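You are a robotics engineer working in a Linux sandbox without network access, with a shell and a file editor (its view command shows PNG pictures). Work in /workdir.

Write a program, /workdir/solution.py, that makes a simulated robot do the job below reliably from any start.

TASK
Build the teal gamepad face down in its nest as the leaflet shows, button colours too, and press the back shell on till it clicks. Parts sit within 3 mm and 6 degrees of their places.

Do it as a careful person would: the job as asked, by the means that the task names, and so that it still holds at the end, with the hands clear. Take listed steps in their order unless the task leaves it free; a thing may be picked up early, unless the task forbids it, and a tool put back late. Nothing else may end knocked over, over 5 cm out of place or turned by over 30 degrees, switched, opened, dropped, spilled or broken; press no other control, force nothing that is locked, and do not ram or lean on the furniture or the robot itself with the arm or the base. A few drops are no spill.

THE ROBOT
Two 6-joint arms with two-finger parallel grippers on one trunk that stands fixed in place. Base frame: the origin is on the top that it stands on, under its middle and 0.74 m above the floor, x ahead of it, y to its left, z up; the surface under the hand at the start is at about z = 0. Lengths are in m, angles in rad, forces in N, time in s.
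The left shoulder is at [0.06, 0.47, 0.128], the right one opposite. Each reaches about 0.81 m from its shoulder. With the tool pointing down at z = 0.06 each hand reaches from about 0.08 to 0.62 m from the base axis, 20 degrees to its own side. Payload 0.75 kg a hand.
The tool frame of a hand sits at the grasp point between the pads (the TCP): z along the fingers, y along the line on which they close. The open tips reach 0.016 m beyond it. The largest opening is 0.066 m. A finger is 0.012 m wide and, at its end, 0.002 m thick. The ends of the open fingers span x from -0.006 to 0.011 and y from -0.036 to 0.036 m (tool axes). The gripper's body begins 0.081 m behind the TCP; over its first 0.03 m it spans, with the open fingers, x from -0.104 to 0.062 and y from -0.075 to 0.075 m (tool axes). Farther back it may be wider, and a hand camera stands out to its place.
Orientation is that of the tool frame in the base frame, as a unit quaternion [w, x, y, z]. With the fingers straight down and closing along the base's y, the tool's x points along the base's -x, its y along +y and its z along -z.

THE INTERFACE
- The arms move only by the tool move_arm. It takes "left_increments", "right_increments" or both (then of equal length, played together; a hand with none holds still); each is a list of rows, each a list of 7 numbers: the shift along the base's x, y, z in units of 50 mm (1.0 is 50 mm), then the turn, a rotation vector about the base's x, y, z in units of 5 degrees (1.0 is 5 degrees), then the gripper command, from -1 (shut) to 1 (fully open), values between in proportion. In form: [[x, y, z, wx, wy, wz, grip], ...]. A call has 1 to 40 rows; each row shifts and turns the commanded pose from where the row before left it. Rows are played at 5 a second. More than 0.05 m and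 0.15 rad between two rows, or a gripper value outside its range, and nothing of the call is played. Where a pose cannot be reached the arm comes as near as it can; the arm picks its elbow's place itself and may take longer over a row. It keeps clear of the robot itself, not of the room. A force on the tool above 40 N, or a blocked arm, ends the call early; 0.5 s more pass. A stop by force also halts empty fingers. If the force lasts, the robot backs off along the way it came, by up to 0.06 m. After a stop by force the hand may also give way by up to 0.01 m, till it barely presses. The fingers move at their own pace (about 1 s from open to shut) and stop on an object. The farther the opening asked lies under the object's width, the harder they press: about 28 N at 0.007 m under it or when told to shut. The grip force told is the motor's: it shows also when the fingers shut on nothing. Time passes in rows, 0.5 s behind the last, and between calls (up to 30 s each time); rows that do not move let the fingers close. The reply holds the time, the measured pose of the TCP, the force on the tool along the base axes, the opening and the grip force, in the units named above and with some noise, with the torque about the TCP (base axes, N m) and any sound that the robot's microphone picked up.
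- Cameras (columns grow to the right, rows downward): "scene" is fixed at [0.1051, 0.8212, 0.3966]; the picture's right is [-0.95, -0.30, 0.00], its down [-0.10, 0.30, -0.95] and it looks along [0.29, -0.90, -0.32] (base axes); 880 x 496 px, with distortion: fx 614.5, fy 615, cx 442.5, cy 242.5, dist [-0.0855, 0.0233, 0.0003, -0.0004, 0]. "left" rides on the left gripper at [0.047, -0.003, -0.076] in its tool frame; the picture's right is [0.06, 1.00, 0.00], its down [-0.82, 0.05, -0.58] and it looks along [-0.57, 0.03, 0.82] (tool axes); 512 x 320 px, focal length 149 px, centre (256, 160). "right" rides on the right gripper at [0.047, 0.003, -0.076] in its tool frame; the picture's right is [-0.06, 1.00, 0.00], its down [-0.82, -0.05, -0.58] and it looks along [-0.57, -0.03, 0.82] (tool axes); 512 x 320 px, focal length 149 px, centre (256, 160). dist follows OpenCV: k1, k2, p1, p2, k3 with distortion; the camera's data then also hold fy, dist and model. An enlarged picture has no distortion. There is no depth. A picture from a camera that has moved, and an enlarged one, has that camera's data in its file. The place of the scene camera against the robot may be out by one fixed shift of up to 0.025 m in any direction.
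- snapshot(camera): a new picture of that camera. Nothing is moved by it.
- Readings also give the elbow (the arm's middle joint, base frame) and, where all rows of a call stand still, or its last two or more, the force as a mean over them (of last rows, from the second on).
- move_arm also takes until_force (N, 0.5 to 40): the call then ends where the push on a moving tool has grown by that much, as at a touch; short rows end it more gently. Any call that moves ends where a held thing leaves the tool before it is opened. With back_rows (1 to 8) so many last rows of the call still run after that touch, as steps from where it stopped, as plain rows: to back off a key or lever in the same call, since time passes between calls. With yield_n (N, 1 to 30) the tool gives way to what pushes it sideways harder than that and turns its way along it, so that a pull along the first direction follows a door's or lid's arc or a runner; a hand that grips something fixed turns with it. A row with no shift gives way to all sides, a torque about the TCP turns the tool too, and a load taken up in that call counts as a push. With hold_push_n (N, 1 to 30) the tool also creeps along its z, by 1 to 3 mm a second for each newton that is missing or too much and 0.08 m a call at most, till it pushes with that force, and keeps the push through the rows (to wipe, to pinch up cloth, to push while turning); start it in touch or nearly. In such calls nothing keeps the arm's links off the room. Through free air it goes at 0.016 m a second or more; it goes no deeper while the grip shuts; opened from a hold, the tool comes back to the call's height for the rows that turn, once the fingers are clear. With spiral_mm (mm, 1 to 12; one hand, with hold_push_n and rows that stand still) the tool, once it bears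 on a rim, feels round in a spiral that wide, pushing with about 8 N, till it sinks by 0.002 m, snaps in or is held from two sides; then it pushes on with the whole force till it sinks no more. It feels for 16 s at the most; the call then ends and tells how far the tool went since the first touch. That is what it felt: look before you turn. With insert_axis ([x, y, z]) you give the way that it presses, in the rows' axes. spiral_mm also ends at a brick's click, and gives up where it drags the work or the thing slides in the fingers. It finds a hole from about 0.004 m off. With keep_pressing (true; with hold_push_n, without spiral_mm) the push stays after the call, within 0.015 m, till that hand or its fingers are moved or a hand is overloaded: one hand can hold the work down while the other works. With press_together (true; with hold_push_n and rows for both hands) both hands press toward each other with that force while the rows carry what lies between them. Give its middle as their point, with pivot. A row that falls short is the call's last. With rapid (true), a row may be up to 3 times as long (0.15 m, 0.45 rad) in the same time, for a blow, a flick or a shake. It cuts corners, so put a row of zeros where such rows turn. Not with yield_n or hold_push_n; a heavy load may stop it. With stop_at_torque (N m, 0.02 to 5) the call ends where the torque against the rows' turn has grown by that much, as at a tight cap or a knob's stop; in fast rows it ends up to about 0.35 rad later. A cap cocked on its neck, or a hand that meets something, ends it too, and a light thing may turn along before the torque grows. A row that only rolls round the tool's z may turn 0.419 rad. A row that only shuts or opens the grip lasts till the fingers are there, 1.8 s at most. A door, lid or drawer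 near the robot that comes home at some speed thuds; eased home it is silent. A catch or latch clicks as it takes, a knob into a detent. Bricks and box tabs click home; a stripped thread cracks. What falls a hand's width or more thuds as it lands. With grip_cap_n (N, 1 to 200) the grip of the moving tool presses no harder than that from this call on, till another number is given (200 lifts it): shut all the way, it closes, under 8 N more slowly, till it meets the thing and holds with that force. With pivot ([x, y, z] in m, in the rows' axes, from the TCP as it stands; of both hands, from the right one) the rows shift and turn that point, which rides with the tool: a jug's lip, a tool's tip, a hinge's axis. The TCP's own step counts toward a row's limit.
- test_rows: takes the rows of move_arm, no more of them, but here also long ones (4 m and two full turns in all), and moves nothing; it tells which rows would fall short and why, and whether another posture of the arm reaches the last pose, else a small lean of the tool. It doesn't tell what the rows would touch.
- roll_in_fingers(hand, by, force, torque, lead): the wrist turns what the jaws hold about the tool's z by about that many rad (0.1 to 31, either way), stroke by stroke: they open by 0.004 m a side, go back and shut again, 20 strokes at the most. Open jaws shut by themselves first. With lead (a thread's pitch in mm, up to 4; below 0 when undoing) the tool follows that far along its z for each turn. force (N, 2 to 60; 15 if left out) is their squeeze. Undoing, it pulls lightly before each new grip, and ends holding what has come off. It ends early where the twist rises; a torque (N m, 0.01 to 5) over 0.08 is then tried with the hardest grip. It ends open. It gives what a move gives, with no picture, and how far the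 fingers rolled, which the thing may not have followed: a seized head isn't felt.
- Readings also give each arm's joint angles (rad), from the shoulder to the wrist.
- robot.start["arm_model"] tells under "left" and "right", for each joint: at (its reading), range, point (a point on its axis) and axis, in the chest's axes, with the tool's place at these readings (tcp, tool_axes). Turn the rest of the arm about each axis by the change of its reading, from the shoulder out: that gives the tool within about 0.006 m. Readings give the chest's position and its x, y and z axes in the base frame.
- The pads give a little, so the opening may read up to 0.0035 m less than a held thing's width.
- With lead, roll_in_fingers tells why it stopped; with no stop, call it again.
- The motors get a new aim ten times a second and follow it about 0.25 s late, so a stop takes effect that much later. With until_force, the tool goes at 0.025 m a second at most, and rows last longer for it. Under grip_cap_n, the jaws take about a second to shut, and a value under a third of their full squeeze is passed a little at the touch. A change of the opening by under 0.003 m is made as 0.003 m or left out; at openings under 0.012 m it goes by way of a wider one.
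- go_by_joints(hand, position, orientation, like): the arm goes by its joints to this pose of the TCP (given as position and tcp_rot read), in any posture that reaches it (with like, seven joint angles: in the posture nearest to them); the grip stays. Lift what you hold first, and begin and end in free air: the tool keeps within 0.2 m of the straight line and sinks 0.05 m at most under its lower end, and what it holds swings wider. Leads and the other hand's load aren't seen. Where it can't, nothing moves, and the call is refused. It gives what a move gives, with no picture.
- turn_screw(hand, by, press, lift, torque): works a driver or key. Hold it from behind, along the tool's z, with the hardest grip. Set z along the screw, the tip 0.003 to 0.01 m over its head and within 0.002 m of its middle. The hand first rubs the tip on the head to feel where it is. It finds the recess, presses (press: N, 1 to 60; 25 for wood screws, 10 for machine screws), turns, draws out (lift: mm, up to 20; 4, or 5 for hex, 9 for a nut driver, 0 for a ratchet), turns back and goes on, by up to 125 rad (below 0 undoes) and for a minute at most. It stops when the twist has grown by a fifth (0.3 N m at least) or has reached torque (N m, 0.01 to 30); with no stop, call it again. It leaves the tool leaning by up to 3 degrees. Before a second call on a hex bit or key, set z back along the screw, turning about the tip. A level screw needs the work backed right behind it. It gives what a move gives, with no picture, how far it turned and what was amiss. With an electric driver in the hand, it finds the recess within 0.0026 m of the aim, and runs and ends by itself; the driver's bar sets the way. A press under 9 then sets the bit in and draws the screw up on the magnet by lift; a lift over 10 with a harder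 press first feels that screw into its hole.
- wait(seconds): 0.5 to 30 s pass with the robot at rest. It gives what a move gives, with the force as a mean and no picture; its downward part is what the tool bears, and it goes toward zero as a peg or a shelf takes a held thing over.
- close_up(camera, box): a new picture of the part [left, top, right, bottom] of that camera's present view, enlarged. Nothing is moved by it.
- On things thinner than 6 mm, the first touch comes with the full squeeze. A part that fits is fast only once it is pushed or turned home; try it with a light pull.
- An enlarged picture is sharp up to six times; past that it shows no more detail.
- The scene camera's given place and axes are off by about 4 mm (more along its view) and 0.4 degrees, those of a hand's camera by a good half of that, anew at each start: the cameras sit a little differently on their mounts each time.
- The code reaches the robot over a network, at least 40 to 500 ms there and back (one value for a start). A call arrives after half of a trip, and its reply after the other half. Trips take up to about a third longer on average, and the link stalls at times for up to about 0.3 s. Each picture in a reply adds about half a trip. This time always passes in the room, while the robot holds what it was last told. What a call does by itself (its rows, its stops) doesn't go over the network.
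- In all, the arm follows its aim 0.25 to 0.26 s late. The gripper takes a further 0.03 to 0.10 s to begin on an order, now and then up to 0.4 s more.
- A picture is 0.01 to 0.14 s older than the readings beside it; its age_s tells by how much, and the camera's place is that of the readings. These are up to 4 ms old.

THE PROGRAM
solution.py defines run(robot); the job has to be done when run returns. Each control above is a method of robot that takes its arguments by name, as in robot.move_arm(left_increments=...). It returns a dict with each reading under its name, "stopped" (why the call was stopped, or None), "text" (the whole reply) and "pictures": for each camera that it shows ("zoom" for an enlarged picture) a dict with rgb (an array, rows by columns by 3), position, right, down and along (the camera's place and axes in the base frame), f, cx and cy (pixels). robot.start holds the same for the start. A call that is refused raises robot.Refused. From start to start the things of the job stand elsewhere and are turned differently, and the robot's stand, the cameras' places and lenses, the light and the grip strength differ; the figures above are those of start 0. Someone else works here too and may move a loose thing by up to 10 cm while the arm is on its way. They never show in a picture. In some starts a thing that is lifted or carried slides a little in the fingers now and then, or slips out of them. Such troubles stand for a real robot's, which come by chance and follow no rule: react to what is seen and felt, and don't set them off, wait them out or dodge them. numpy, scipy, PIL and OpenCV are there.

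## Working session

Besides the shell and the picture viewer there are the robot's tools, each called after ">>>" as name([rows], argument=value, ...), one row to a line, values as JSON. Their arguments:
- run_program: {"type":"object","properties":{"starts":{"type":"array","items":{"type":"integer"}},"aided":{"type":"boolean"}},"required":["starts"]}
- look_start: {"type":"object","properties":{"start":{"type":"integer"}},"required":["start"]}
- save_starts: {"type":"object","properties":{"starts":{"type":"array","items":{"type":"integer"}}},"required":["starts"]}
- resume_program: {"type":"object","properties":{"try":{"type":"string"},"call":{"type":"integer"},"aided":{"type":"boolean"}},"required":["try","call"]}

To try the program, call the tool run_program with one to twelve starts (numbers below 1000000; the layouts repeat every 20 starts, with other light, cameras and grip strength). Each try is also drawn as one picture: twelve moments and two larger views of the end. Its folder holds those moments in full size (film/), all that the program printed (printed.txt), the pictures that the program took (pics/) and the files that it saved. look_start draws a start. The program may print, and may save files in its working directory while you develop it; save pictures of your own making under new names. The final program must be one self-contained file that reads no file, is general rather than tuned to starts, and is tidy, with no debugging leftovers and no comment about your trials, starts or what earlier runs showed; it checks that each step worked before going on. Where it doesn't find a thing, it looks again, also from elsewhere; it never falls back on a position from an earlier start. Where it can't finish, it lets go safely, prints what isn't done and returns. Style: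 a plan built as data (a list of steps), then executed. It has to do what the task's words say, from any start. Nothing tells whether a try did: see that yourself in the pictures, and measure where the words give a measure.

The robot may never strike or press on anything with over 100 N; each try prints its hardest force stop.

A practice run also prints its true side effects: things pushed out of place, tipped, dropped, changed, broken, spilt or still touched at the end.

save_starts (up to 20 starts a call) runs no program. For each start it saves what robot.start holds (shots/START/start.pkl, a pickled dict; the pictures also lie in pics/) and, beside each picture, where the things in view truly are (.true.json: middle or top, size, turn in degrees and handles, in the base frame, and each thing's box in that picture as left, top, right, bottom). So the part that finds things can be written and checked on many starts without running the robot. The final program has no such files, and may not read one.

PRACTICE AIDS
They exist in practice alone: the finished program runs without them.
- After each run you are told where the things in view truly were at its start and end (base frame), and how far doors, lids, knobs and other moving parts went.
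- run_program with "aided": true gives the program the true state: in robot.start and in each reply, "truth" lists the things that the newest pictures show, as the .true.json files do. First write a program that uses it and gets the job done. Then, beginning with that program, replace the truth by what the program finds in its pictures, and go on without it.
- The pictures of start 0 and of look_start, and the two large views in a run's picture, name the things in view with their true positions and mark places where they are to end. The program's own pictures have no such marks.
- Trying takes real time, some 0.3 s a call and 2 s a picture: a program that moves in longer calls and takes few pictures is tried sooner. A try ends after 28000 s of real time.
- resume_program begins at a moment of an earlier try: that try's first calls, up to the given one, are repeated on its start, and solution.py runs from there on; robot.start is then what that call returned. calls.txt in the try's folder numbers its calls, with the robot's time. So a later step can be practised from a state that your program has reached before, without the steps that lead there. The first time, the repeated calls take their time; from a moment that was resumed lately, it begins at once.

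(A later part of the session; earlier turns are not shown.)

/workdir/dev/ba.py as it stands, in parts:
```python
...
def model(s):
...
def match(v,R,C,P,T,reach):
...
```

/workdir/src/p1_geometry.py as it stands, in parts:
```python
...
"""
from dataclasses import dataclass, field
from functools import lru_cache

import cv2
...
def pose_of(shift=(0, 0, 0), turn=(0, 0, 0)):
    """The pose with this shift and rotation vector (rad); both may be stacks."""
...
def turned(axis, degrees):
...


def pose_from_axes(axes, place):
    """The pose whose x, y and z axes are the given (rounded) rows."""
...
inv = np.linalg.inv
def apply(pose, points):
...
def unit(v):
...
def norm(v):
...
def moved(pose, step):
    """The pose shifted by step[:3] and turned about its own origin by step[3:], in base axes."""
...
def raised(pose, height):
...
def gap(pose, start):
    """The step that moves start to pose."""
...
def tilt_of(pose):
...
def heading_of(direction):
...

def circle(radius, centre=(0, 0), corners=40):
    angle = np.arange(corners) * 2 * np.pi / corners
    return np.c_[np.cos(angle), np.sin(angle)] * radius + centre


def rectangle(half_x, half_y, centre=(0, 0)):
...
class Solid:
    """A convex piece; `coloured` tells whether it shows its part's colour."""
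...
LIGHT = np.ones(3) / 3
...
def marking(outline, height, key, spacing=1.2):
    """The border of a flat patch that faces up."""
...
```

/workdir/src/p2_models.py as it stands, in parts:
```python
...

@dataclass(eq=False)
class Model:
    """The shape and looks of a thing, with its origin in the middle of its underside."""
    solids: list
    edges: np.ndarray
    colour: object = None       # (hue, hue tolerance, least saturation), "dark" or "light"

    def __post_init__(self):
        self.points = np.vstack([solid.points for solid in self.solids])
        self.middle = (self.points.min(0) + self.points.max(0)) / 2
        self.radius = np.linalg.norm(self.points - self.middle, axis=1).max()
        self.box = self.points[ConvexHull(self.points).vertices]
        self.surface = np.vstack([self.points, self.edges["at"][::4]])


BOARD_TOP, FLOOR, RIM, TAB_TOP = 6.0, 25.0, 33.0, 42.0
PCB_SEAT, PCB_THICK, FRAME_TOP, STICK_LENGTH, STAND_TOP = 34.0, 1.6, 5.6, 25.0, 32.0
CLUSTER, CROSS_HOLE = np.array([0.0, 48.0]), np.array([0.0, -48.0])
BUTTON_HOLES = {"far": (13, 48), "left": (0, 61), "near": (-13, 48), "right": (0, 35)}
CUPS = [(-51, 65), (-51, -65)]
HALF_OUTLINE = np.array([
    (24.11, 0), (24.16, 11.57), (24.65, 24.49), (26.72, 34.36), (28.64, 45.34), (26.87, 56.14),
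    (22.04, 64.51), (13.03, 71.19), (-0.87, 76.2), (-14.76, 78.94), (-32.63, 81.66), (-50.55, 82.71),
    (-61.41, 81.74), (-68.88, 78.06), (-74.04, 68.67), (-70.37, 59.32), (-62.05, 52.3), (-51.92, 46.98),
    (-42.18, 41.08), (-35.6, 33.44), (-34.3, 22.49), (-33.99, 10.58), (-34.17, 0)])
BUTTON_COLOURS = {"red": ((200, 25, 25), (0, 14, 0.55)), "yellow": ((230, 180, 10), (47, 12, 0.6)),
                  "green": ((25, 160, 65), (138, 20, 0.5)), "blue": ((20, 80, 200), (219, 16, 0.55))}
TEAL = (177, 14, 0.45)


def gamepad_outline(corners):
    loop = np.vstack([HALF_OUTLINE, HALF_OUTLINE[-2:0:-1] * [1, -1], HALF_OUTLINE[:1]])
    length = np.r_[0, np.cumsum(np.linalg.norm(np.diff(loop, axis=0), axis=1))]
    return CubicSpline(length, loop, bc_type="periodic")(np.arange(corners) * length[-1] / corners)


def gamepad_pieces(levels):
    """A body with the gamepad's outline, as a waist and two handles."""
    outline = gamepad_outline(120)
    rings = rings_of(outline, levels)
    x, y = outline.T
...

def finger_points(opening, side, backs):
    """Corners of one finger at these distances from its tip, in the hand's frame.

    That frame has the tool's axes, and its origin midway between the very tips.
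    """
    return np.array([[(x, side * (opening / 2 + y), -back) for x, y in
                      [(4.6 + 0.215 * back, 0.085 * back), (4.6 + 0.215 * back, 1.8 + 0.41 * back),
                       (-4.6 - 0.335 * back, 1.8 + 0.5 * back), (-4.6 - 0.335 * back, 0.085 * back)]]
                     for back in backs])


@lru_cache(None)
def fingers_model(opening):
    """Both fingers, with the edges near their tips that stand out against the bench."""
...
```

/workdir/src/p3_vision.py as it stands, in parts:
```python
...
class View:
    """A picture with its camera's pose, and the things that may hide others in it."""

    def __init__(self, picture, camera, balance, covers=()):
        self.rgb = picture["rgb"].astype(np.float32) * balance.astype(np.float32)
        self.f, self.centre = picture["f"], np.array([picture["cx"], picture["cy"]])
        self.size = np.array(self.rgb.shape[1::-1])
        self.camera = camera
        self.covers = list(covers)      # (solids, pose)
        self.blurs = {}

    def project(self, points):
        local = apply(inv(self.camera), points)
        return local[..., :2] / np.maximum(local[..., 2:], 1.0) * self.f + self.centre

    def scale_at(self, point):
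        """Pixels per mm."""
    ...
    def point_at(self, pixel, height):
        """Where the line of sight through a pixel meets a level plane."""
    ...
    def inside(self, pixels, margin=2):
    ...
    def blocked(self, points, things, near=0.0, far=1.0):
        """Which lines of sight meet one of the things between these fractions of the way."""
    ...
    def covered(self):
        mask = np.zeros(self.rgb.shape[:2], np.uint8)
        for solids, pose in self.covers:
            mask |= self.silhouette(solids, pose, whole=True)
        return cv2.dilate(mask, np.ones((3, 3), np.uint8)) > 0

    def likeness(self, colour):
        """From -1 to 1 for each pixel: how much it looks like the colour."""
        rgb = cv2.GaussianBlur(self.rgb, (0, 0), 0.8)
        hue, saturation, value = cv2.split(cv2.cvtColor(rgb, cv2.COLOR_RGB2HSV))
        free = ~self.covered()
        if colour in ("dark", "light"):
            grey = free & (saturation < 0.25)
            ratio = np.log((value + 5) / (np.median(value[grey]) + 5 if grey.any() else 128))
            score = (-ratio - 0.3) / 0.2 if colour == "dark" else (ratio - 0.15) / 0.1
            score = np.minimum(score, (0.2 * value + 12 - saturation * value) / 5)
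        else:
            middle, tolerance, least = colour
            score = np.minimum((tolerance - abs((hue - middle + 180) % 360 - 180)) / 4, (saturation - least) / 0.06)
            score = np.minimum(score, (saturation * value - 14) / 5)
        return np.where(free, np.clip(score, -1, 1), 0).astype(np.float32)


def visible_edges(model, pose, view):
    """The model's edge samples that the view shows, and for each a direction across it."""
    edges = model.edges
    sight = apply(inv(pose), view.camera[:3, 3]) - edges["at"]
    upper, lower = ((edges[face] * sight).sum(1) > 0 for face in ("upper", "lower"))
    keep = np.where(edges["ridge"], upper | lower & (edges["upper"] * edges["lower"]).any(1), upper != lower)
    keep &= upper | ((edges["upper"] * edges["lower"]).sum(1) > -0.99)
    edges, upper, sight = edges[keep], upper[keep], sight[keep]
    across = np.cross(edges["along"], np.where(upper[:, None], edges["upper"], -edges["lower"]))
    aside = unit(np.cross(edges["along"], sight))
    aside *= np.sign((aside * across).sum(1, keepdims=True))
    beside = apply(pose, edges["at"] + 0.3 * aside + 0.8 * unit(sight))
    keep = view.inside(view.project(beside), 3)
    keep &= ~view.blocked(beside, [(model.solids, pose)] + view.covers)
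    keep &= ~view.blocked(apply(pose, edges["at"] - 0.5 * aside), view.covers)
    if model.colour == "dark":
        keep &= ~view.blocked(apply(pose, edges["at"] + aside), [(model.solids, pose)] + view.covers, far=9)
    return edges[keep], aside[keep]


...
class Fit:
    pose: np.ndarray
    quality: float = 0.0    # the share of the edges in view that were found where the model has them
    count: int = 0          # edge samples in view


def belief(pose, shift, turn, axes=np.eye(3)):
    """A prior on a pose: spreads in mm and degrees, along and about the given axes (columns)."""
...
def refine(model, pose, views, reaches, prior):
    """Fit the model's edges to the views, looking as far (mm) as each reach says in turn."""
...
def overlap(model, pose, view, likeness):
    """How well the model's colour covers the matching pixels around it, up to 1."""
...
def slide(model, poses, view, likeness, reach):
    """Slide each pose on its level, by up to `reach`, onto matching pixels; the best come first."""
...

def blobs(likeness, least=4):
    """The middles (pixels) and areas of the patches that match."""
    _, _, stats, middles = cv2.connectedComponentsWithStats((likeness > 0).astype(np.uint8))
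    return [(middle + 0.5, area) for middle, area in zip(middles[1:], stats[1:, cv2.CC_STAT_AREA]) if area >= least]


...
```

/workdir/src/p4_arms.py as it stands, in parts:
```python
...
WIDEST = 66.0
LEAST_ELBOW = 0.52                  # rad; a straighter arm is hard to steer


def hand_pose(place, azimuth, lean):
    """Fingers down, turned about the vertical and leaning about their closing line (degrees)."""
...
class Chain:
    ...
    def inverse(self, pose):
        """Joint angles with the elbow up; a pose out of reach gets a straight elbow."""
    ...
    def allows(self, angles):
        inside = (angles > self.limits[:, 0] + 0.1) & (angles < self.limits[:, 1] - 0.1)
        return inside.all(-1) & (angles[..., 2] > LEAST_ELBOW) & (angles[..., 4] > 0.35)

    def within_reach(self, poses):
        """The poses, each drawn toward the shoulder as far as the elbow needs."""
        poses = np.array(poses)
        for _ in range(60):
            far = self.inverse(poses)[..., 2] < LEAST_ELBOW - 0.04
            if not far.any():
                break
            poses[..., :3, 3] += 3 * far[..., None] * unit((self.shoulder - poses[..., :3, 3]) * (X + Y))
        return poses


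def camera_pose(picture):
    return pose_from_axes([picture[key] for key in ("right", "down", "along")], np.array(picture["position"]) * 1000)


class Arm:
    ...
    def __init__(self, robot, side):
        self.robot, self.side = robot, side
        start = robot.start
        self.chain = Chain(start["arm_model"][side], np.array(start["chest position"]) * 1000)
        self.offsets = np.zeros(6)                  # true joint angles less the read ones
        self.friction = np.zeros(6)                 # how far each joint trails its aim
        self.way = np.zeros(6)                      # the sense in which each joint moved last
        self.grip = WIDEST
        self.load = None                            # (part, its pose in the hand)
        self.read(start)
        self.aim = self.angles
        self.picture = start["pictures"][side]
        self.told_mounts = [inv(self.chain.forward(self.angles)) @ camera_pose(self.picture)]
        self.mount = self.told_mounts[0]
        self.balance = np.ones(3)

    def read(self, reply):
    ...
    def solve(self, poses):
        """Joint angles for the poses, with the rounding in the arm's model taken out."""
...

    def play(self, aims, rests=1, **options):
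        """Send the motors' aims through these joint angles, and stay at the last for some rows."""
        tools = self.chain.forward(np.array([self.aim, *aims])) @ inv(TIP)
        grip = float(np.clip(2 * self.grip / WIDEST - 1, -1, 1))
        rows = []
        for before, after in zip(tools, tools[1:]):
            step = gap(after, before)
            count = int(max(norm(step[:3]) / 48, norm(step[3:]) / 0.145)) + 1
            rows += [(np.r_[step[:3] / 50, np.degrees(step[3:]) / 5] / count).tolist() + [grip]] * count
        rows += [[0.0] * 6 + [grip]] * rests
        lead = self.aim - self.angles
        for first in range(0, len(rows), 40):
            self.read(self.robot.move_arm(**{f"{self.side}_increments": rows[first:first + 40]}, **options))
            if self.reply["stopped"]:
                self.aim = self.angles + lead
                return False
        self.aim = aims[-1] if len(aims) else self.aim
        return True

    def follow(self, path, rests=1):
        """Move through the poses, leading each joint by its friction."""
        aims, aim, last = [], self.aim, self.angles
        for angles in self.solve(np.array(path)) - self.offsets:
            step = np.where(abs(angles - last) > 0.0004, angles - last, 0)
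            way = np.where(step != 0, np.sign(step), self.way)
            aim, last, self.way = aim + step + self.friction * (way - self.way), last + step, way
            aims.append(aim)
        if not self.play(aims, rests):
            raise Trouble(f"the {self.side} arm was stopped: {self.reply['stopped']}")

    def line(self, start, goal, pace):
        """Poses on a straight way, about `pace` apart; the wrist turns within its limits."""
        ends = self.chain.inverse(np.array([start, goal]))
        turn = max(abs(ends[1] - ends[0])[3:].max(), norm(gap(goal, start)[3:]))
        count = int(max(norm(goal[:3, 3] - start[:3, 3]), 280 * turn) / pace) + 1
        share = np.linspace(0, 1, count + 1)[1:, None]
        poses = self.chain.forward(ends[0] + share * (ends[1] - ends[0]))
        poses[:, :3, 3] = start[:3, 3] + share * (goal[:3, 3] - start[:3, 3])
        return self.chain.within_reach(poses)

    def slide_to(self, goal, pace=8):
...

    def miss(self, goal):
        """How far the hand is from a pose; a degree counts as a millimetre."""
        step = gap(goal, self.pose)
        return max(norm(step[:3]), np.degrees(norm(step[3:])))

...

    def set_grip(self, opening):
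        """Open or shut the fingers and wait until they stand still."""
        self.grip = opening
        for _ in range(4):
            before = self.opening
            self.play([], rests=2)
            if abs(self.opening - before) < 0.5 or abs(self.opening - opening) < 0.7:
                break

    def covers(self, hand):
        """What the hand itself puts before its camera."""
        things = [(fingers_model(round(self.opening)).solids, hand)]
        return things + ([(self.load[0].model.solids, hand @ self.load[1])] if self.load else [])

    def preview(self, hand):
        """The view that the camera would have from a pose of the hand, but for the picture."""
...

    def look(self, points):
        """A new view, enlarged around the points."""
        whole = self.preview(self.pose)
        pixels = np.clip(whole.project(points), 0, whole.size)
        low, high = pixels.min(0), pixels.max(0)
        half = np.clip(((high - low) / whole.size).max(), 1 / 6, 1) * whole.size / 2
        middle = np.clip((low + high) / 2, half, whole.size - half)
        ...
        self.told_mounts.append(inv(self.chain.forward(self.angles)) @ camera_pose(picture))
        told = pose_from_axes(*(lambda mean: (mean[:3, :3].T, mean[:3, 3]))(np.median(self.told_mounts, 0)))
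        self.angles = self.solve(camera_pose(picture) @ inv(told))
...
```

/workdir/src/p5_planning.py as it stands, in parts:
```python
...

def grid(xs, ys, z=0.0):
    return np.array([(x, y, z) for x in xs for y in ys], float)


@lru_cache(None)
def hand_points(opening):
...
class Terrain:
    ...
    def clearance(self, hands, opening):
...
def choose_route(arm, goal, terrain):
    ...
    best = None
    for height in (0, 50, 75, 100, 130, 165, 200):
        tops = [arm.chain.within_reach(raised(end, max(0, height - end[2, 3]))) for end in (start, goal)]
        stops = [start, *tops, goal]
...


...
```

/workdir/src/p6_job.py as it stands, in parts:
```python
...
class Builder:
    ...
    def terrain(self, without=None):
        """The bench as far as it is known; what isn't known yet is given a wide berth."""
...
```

View /workdir/v/a.png

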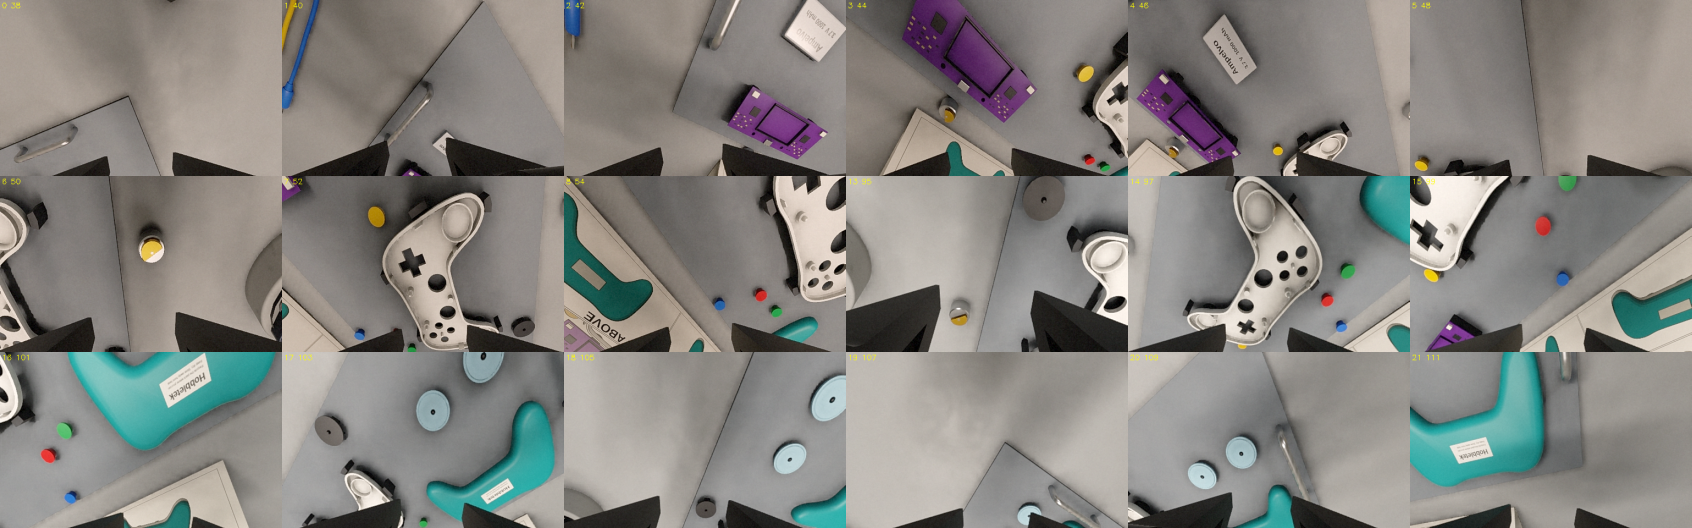

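View /workdir/v/b.png

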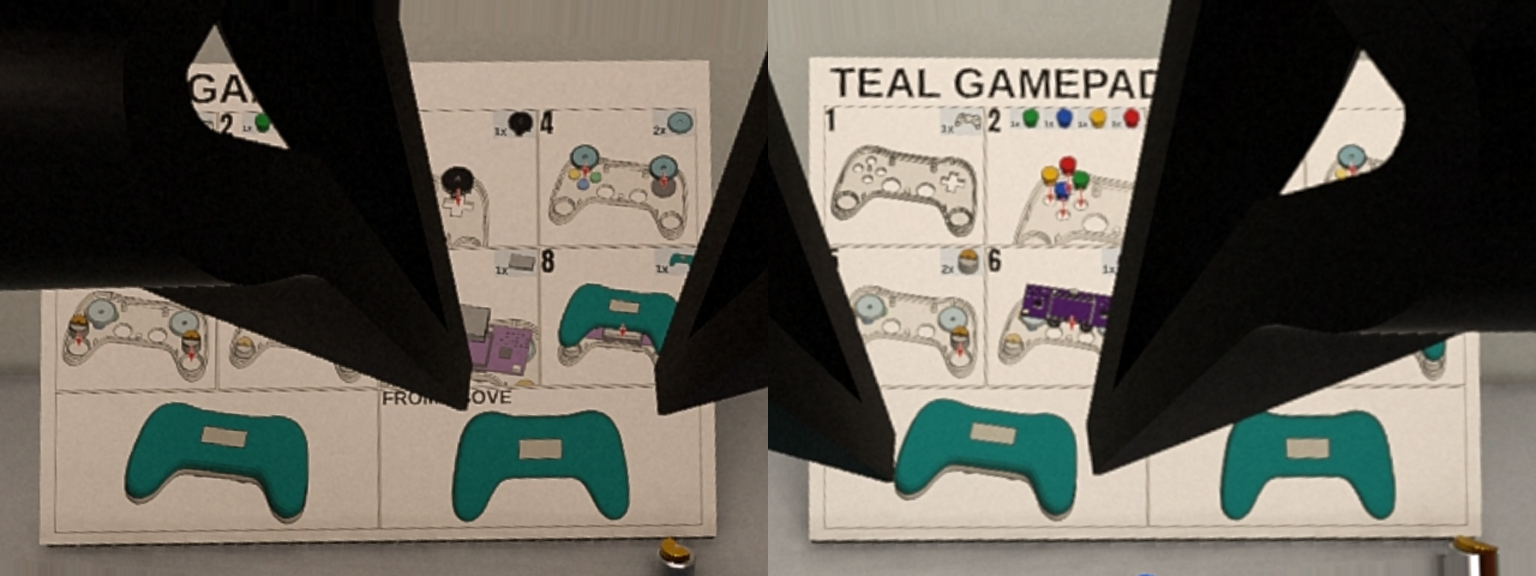

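```bash
cd /workdir; python3 - <<'E'
import re
def sub(path,old,new,count=1):
    s=open(path).read(); assert old in s,(path,old); open(path,'w').write(s.replace(old,new,count))
def cut(path,start,end,new):
    s=open(path).read(); i=s.index(start); j=s.index(end,i) if end else len(s); open(path,'w').write(s[:i]+new+s[j:])
open('dev/ed.py','w').write('''
def sub(path,old,new,count=1):
    path='/workdir/src/'+path; s=open(path).read(); assert old in s,(path,old); open(path,'w').write(s.replace(old,new,count))
def cut(path,start,end,new):
    path='/workdir/src/'+path; s=open(path).read(); i=s.index(start); j=s.index(end,i+1) if end else len(s); open(path,'w').write(s[:i]+new+s[j:])
''')
import sys; sys.path.insert(0,'dev')
from ed import *
P1,P2,P3,P4,P5='p1_geometry.py','p2_models.py','p3_vision.py','p4_arms.py','p5_planning.py'
sub(P1,'from dataclasses import dataclass, field\nfrom functools import lru_cache\n','from copy import copy\nfrom dataclasses import dataclass\nfrom functools import lru_cache\nfrom itertools import permutations\n')
sub(P1,'def circle(','''def grid(xs, ys, z=0.0):
    return np.array([(x, y, z) for x in xs for y in ys], float)


def circle(''')
cut(P5,'def grid(','@lru_cache','')
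cut(P2,'        self.box =','\n\nBOARD_TOP','''        self.surface = np.vstack([self.points, self.edges["at"][::4]])
        tinted = np.vstack([solid.points for solid in self.solids if solid.coloured])
        self.spot = (tinted.min(0) + tinted.max(0)) / 2     # the middle of the coloured pieces
        self.area = ConvexHull(tinted[:, :2]).volume
''')
sub(P2,'def finger_points(','''LEAFLET_LEAN = turned(Y, -62)
DIAMOND = np.array([230.0, 51.0, 0.0])      # the middle of the four buttons in the second panel
DIAMOND_SPOTS = {"far": (8, -2), "left": (1.1, 9.9), "near": (-7.5, 1.5), "right": (-1.5, -9.5)}


def leaflet_model():
    """The sheet, with x up along it from the middle of its foot, known by its view from above."""
    drawing = pose_of((64, -101, 0)) @ np.diag([0.667, 0.667, 1, 1])
    edges = [marking(0.667 * gamepad_outline(120) + drawing[:2, 3], 0, -LIGHT, 3),
             marking(rectangle(150, 210, (150, 0)), 0, LIGHT, 12)]
    return Model([Solid(apply(drawing, solid.points)) for solid in gamepad_pieces([(0, -1), (0, 0)])],
                 np.concatenate(edges), (172, 16, 0.45))


def leaflet_stand():
    return [Solid(np.vstack([grid((0, 300), (-210, 210), -0.5), grid((91,), (-210, 210), -170)]))]


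def finger_points(''')
# vision
cut(P3,'    def __init__(self, picture','    def project','''    def __init__(self, picture, camera, balance, fingers):
        self.rgb = picture["rgb"].astype(np.float32) * balance.astype(np.float32)
        self.f, self.centre = picture["f"], np.array([picture["cx"], picture["cy"]])
        self.size = np.array(self.rgb.shape[1::-1])
        self.camera = camera
        self.fingers = self.covers = fingers        # lists of (solids, pose)
        self.blurs = {}

    def among(self, things):
        view = copy(self)
        view.covers = self.fingers + things
        return view

''')
sub(P3,"        for solids, pose in self.covers:\n            mask |=","        for solids, pose in self.fingers:\n            mask |=")
cut(P3,'    def likeness(','\n\ndef visible_edges','''    def likeness(self, model):
        """From -1 to 1 for each pixel: how much it looks like the model's colour."""
        rgb = cv2.GaussianBlur(self.rgb, (0, 0), 0.8)
        hue, saturation, value = cv2.split(cv2.cvtColor(rgb, cv2.COLOR_RGB2HSV))
        free = ~self.covered()
        if model.colour in ("dark", "light"):
            window = 5 * model.radius * self.scale_at(self.point_at(self.size / 2, 0))
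            shrink = min(1, 21 / window)
            plain = np.where(free & (saturation < 0.3), value, np.median(value[free])).clip(0, 255).astype(np.uint8)
            ground = cv2.medianBlur(cv2.resize(plain, None, fx=shrink, fy=shrink, interpolation=cv2.INTER_AREA), 21)
            ratio = np.log((value + 5) / (cv2.resize(ground, tuple(self.size)) + 5.0))
            score = (-ratio - 0.25) / 0.2 if model.colour == "dark" else (ratio - 0.12) / 0.1
            score = np.minimum(score, (0.2 * value + 12 - saturation * value) / 5)
        else:
            middle, tolerance, least = model.colour
            score = np.minimum((tolerance - abs((hue - middle + 180) % 360 - 180)) / 4, (saturation - least) / 0.06)
            score = np.minimum(score, (saturation * value - 14) / 5)
        return np.where(free, np.clip(score, -1, 1), 0).astype(np.float32)
''')
sub(P3,'view.blocked(apply(pose, edges["at"] - 0.5 * aside), view.covers)','view.blocked(apply(pose, edges["at"] - 0.5 * aside + 1.5 * unit(sight)), view.covers)')
cut(P3,'    if model.colour == "dark":\n        keep','    return edges[keep], aside','''    if model.colour == "dark":
        keep &= ~view.blocked(apply(pose, edges["at"] + aside), [(model.solids, pose)] + view.fingers, far=9)
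''')
sub(P3,"    count: int = 0          # edge samples in view\n","    count: int = 0          # edge samples in view\n    score: float = 0.0      # the quality, together with how well the colour fits\n")
cut(P3,'def blobs(',None,'''def blobs(likeness, closing=1):
    """The middles (pixels) and areas of the patches that match."""
    mask = cv2.morphologyEx((likeness > 0).astype(np.uint8), cv2.MORPH_CLOSE, np.ones((closing, closing), np.uint8))
    _, _, stats, middles = cv2.connectedComponentsWithStats(mask)
    return [(middle + 0.5, area) for middle, area in zip(middles[1:], stats[1:, cv2.CC_STAT_AREA]) if area >= 12]


def detect(model, view, guesses_at, shift=(8, 8, 3), turn=(8, 8, 12)):
    """Fits of the model to the patches of its colour in a view, the best first.

    `guesses_at` gives, for a pixel, groups of poses in which the thing might lie there.
    """
    likeness = view.likeness(model)
    scale = view.scale_at(view.point_at(view.size / 2, 0))
    fits = []
    for pixel, area in blobs(likeness, int(0.06 * model.radius * scale) * 2 + 1):
        if not 0.12 < area / view.scale_at(view.point_at(pixel, 15)) ** 2 / model.area < 3:
            continue
        tried = []
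        for handicap, poses in guesses_at(pixel):
            for pose in distinct(model, slide(model, poses, view, likeness, 0.6 * model.radius)):
                reaches = [reach for reach in (6, 4, 2.5, 1.5, 1, 0.6, 0.5) if reach < model.radius / 4]
                fit = refine(model, pose, [view], reaches, belief(pose, shift, turn))
                strayed = max(0, abs(gap(fit.pose, pose)[2]) / shift[2] - 1.5)
                fit.score = (fit.quality * min(1, fit.count / 25) + overlap(model, fit.pose, view, likeness)) / 2
                fit.score -= handicap + 0.05 * strayed
                tried.append(fit)
        fits += sorted(tried, key=lambda fit: -fit.score)[:1]
    return sorted(fits, key=lambda fit: -fit.score)


def distinct(model, poses):
    """The first of the poses, and the first that is turned well away from it."""
    others = [pose for pose in poses if pose[:3, 0] @ poses[0][:3, 0] < 0]
    return poses[:1] + others[:1]
''')
# arms
sub(P4,'LEAST_ELBOW = 0.52                  # rad; a straighter arm is hard to steer\n','''LEAST_ELBOW = 0.52                  # rad; a straighter arm is hard to steer
MOST_WAIST = 1.29                   # rad; farther round, the arm would meet the robot's body
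FRICTION = np.array([2, 17, 5, 1.5, 3, 0]) / 1000       # how far each joint trails its aim, at the least
''')
sub(P4,"return inside.all(-1) & (angles[..., 2] > LEAST_ELBOW) & (angles[..., 4] > 0.35)","return inside.all(-1) & (angles[..., 0] < MOST_WAIST) & (angles[..., 2] > LEAST_ELBOW) & (angles[..., 4] > 0.35)")
cut(P4,'    def within_reach','\n\ndef camera_pose','')
sub(P4,"        self.friction = np.zeros(6)                 # how far each joint trails its aim\n","")
sub(P4,"self.friction * (way","FRICTION * (way")
sub(P4,'    def play(self','''    def within_reach(self, poses):
        """The poses, each shifted as far as the elbow and the waist need."""
        poses = np.array(poses)
        for _ in range(60):
            angles = self.chain.inverse(poses) - self.offsets
            far, behind = angles[..., 2:3] < LEAST_ELBOW - 0.04, angles[..., :1] > MOST_WAIST + 0.02
            if not (far | behind).any():
                break
            poses[..., :3, 3] += 3 * (far * unit((self.chain.shoulder - poses[..., :3, 3]) * (X + Y)) + behind * X)
        return poses

    def play(self''')
sub(P4,"return self.chain.within_reach(poses)","return self.within_reach(poses)")
sub(P5,"arm.chain.within_reach(","arm.within_reach(")
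cut(P4,'    def miss(self','    def set_grip','''    def come_down(self, goal):
        """Sink onto a pose in ever shorter steps, each of which makes up for the last one's error.

        The joints keep their sense of motion in this, so their friction does little harm.
        """
        for _ in range(12):
            error = gap(self.pose, goal)
            height, aside = error[2], max(norm(error[:2]), np.degrees(norm(error[3:])) / 2)
            if height < 0.7:
                break
            height = 0 if height < 2.6 else min(height - 1.5, (0.75 if aside > 2.5 else 0.45) * height)
            kept = 0.35 * error * [1, 1, 0, 1, 1, 1] * (aside < 1)
            self.slide_to(raised(moved(goal, kept), height), 5)

''')
cut(P4,'    def covers(self','    def look(','''    def preview(self, hand, picture=None):
        """The view from a pose of the hand; without a picture it tells only what would show where."""
        fingers = [(fingers_model(round(self.opening)).solids, hand)]
        return View(picture or self.picture, hand @ self.mount, self.balance, fingers)

''')
cut(P4,'        told = pose_from_axes',None,'''        told = np.median(self.told_mounts, 0)
        self.angles = self.solve(camera_pose(picture) @ inv(pose_from_axes(told[:3, :3].T, told[:3, 3])))
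        return self.preview(self.pose, picture)
''')
sub(P4,'''        self.aim = aims[-1] if len(aims) else self.aim
        return True''','''        self.aim = aims[-1] if len(aims) else self.aim
        return True''')
s=open('src/p5_planning.py').read()
s+='''

@dataclass
class Grip:
    """A way to take a part: across `width`, with the fingertips at `place` in the part's frame."""
    width: float
    place: tuple
    azimuths: tuple = None      # None for a round part
    leans: tuple = (0, 60)      # against the part's own axis
    level: bool = False         # the fingertips' lower corner, not their middle, is at `place`


@dataclass(eq=False)
class Part:
    name: str
    model: Model
    grips: list
    rests: list                 # (tilt, spin, handicap) in which it may be found lying
    ways: int                   # in how many ways round it fits its seat
    entry: float                # how far above its seat it first meets the shell
    release: float              # how far above its seat it is let go
    seat: np.ndarray = None     # in the front shell's frame
    pose: np.ndarray = None     # None while it isn't known
    seated: bool = False

    def seats(self, shell):
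        return shell @ self.seat @ turned(Z, np.arange(self.ways) * 360 / self.ways)

    def corners(self, pose, spare):
        """Points around the part, for framing a picture."""
        low, high = self.model.points.min(0) - spare, self.model.points.max(0) + spare
        return apply(pose, np.vstack([grid((low[0], high[0]), (low[1], high[1]), z) for z in (low[2] + spare, high[2] - spare)]))


def resting(model, poses, places):
    """The poses, shifted so that the model's middle is over each place and its lowest point level with it."""
    poses = np.array(np.broadcast_arrays(poses, pose_of(places))[0])
    turns = poses[..., :3, :3]
    poses[..., :3, 3] = places - (turns @ model.middle) * (X + Y)
    poses[..., 2, 3] -= (turns[..., 2, :] @ model.points.T).min(-1)
    return poses


@dataclass
class Transfer:
    arm: Arm
    grasp: np.ndarray           # the hand in the part's frame
    width: float
    opening: float
    target: np.ndarray          # where the part goes
    cost: float


def strain(arm, hands):
    """How awkward poses of the hand are for the arm; infinite where it cannot work."""
    angles = arm.chain.inverse(hands) - arm.offsets
    lean = 180 - tilt_of(hands)
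    cost = (lean / 22) ** 2 + 4 * np.maximum(0, 0.85 - angles[..., 2]) + 0.25 * abs(angles[..., 5])
    return np.where(arm.chain.allows(angles) & arm.reaches(raised(hands, 22)) & (lean < 52), cost, np.inf)


def tightness(clearance):
    return np.where(clearance < 0, np.inf, 5 / (1 + np.maximum(clearance, 0)) ** 1.3)


def pick_choices(part, arm, terrain):
    """The grasps by which this arm can take the part where it lies: (cost, grasp, width, opening)."""
    choices = []
    for grip in part.grips:
        azimuths = grip.azimuths or heading_of(part.pose[2, :3]) + np.arange(0, 360, 15)
        leans = [lean for lean in range(-175, 181, 5) if grip.leans[0] <= abs(lean) <= grip.leans[1]]
        azimuth, lean = (a.ravel() for a in np.meshgrid(azimuths, leans))
        places = grip.place + grip.level * 4.6 * abs(np.sin(np.radians(lean)))[:, None] * Z
        grasps = hand_pose(places, azimuth, lean)
        costs = strain(arm, part.pose @ grasps) + 20 * (part.pose @ grasps)[:, 2, 1] ** 2
        grasps, costs = grasps[costs < np.inf], costs[costs < np.inf]
        if len(grasps):
            openings = np.minimum(grip.width + np.array([12, 8, 5]), WIDEST)
            extra = np.array([tightness(terrain.clearance(part.pose @ grasps, opening)) + 0.5 * k
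                              for k, opening in enumerate(openings)])
            choices += [(cost, grasp, grip.width, openings[k])
                        for cost, grasp, k in zip(costs + extra.min(0), grasps, extra.argmin(0)) if cost < np.inf]
    return sorted(choices, key=lambda choice: choice[0])


def best_transfer(arm, choices, targets_for, terrain):
    """The cheapest pair of a grasp and a target; `targets_for` gives a grasp's targets and their costs."""
    best = None
    for cost, grasp, width, opening in choices:
        if best and cost >= best.cost:
            break
        targets, costs = targets_for(grasp)
        costs = cost + costs + strain(arm, targets @ grasp)
        order = [k for k in np.argsort(costs)[:40] if costs[k] < (best.cost if best else np.inf)]
        if order:
            costs = costs[order] + tightness(terrain.clearance(targets[order] @ grasp, min(width + 5, WIDEST)))
            if costs.min() < (best.cost if best else np.inf):
                best = Transfer(arm, grasp, width, opening, targets[order[costs.argmin()]], costs.min())
    return best
'''
open('src/p5_planning.py','w').write(s)
E
sed -n '/^class Arm/,$p' src/p4_arms.py
```

```text
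class Arm:
    """One arm with its gripper and camera. Poses are true poses of the hand's frame."""

    def __init__(self, robot, side):
        self.robot, self.side = robot, side
        start = robot.start
        self.chain = Chain(start["arm_model"][side], np.array(start["chest position"]) * 1000)
        self.offsets = np.zeros(6)                  # true joint angles less the read ones
        self.way = np.zeros(6)                      # the sense in which each joint moved last
        self.grip = WIDEST
        self.load = None                            # (part, its pose in the hand)
        self.read(start)
        self.aim = self.angles
        self.picture = start["pictures"][side]
        self.told_mounts = [inv(self.chain.forward(self.angles)) @ camera_pose(self.picture)]
        self.mount = self.told_mounts[0]
        self.balance = np.ones(3)

    def read(self, reply):
        self.reply = reply
        tool = self.chain.forward(np.array(reply[f"{self.side}_joint angles"])[JOINTS]) @ inv(TIP)
        tool[:3, 3] = np.array(reply[f"{self.side}_position"]) * 1000
        self.angles = self.solve(tool @ TIP)
        self.opening = reply[f"{self.side}_gripper_width"] * 1000

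    def solve(self, poses):
        """Joint angles for the poses, with the rounding in the arm's model taken out."""
        first = self.chain.inverse(poses)
        return 2 * first - self.chain.inverse(self.chain.forward(first))

    @property
    def pose(self):
        return self.chain.forward(self.angles + self.offsets)

    def reaches(self, poses):
        return self.chain.allows(self.chain.inverse(poses) - self.offsets)

    def within_reach(self, poses):
        """The poses, each shifted as far as the elbow and the waist need."""
        poses = np.array(poses)
        for _ in range(60):
            angles = self.chain.inverse(poses) - self.offsets
            far, behind = angles[..., 2:3] < LEAST_ELBOW - 0.04, angles[..., :1] > MOST_WAIST + 0.02
            if not (far | behind).any():
                break
            poses[..., :3, 3] += 3 * (far * unit((self.chain.shoulder - poses[..., :3, 3]) * (X + Y)) + behind * X)
        return poses

    def play(self, aims, rests=1, **options):
        """Send the motors' aims through these joint angles, and stay at the last for some rows."""
        tools = self.chain.forward(np.array([self.aim, *aims])) @ inv(TIP)
        grip = float(np.clip(2 * self.grip / WIDEST - 1, -1, 1))
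        rows = []
        for before, after in zip(tools, tools[1:]):
            step = gap(after, before)
            count = int(max(norm(step[:3]) / 48, norm(step[3:]) / 0.145)) + 1
            rows += [(np.r_[step[:3] / 50, np.degrees(step[3:]) / 5] / count).tolist() + [grip]] * count
        rows += [[0.0] * 6 + [grip]] * rests
        lead = self.aim - self.angles
        for first in range(0, len(rows), 40):
            self.read(self.robot.move_arm(**{f"{self.side}_increments": rows[first:first + 40]}, **options))
            if self.reply["stopped"]:
                self.aim = self.angles + lead
                return False
        self.aim = aims[-1] if len(aims) else self.aim
        return True

    def follow(self, path, rests=1):
        """Move through the poses, leading each joint by its friction."""
        aims, aim, last = [], self.aim, self.angles
        for angles in self.solve(np.array(path)) - self.offsets:
            step = np.where(abs(angles - last) > 0.0004, angles - last, 0)
            way = np.where(step != 0, np.sign(step), self.way)
            aim, last, self.way = aim + step + FRICTION * (way - self.way), last + step, way
            aims.append(aim)
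        if not self.play(aims, rests):
            raise Trouble(f"the {self.side} arm was stopped: {self.reply['stopped']}")

    def line(self, start, goal, pace):
        """Poses on a straight way, about `pace` apart; the wrist turns within its limits."""
        ends = self.chain.inverse(np.array([start, goal]))
        turn = max(abs(ends[1] - ends[0])[3:].max(), norm(gap(goal, start)[3:]))
        count = int(max(norm(goal[:3, 3] - start[:3, 3]), 280 * turn) / pace) + 1
        share = np.linspace(0, 1, count + 1)[1:, None]
        poses = self.chain.forward(ends[0] + share * (ends[1] - ends[0]))
        poses[:, :3, 3] = start[:3, 3] + share * (goal[:3, 3] - start[:3, 3])
        return self.within_reach(poses)

    def slide_to(self, goal, pace=8):
        self.follow(self.line(self.pose, goal, pace))

    def come_down(self, goal):
        """Sink onto a pose in ever shorter steps, each of which makes up for the last one's error.

        The joints keep their sense of motion in this, so their friction does little harm.
        """
        for _ in range(12):
            error = gap(self.pose, goal)
            height, aside = error[2], max(norm(error[:2]), np.degrees(norm(error[3:])) / 2)
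            if height < 0.7:
                break
            height = 0 if height < 2.6 else min(height - 1.5, (0.75 if aside > 2.5 else 0.45) * height)
            kept = 0.35 * error * [1, 1, 0, 1, 1, 1] * (aside < 1)
            self.slide_to(raised(moved(goal, kept), height), 5)

        """Open or shut the fingers and wait until they stand still."""
        self.grip = opening
        for _ in range(4):
            before = self.opening
            self.play([], rests=2)
            if abs(self.opening - before) < 0.5 or abs(self.opening - opening) < 0.7:
                break

    def preview(self, hand, picture=None):
        """The view from a pose of the hand; without a picture it tells only what would show where."""
        fingers = [(fingers_model(round(self.opening)).solids, hand)]
        return View(picture or self.picture, hand @ self.mount, self.balance, fingers)

    def look(self, points):
        """A new view, enlarged around the points."""
        whole = self.preview(self.pose)
        pixels = np.clip(whole.project(points), 0, whole.size)
        low, high = pixels.min(0), pixels.max(0)
        half = np.clip(((high - low) / whole.size).max(), 1 / 6, 1) * whole.size / 2
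        middle = np.clip((low + high) / 2, half, whole.size - half)
        box = np.r_[middle - half, middle + half].tolist()
        picture = self.robot.close_up(camera=self.side, box=box)["pictures"]["zoom"]
        self.told_mounts.append(inv(self.chain.forward(self.angles)) @ camera_pose(picture))
        told = np.median(self.told_mounts, 0)
        self.angles = self.solve(camera_pose(picture) @ inv(pose_from_axes(told[:3, :3].T, told[:3, 3])))
        return self.preview(self.pose, picture)
```

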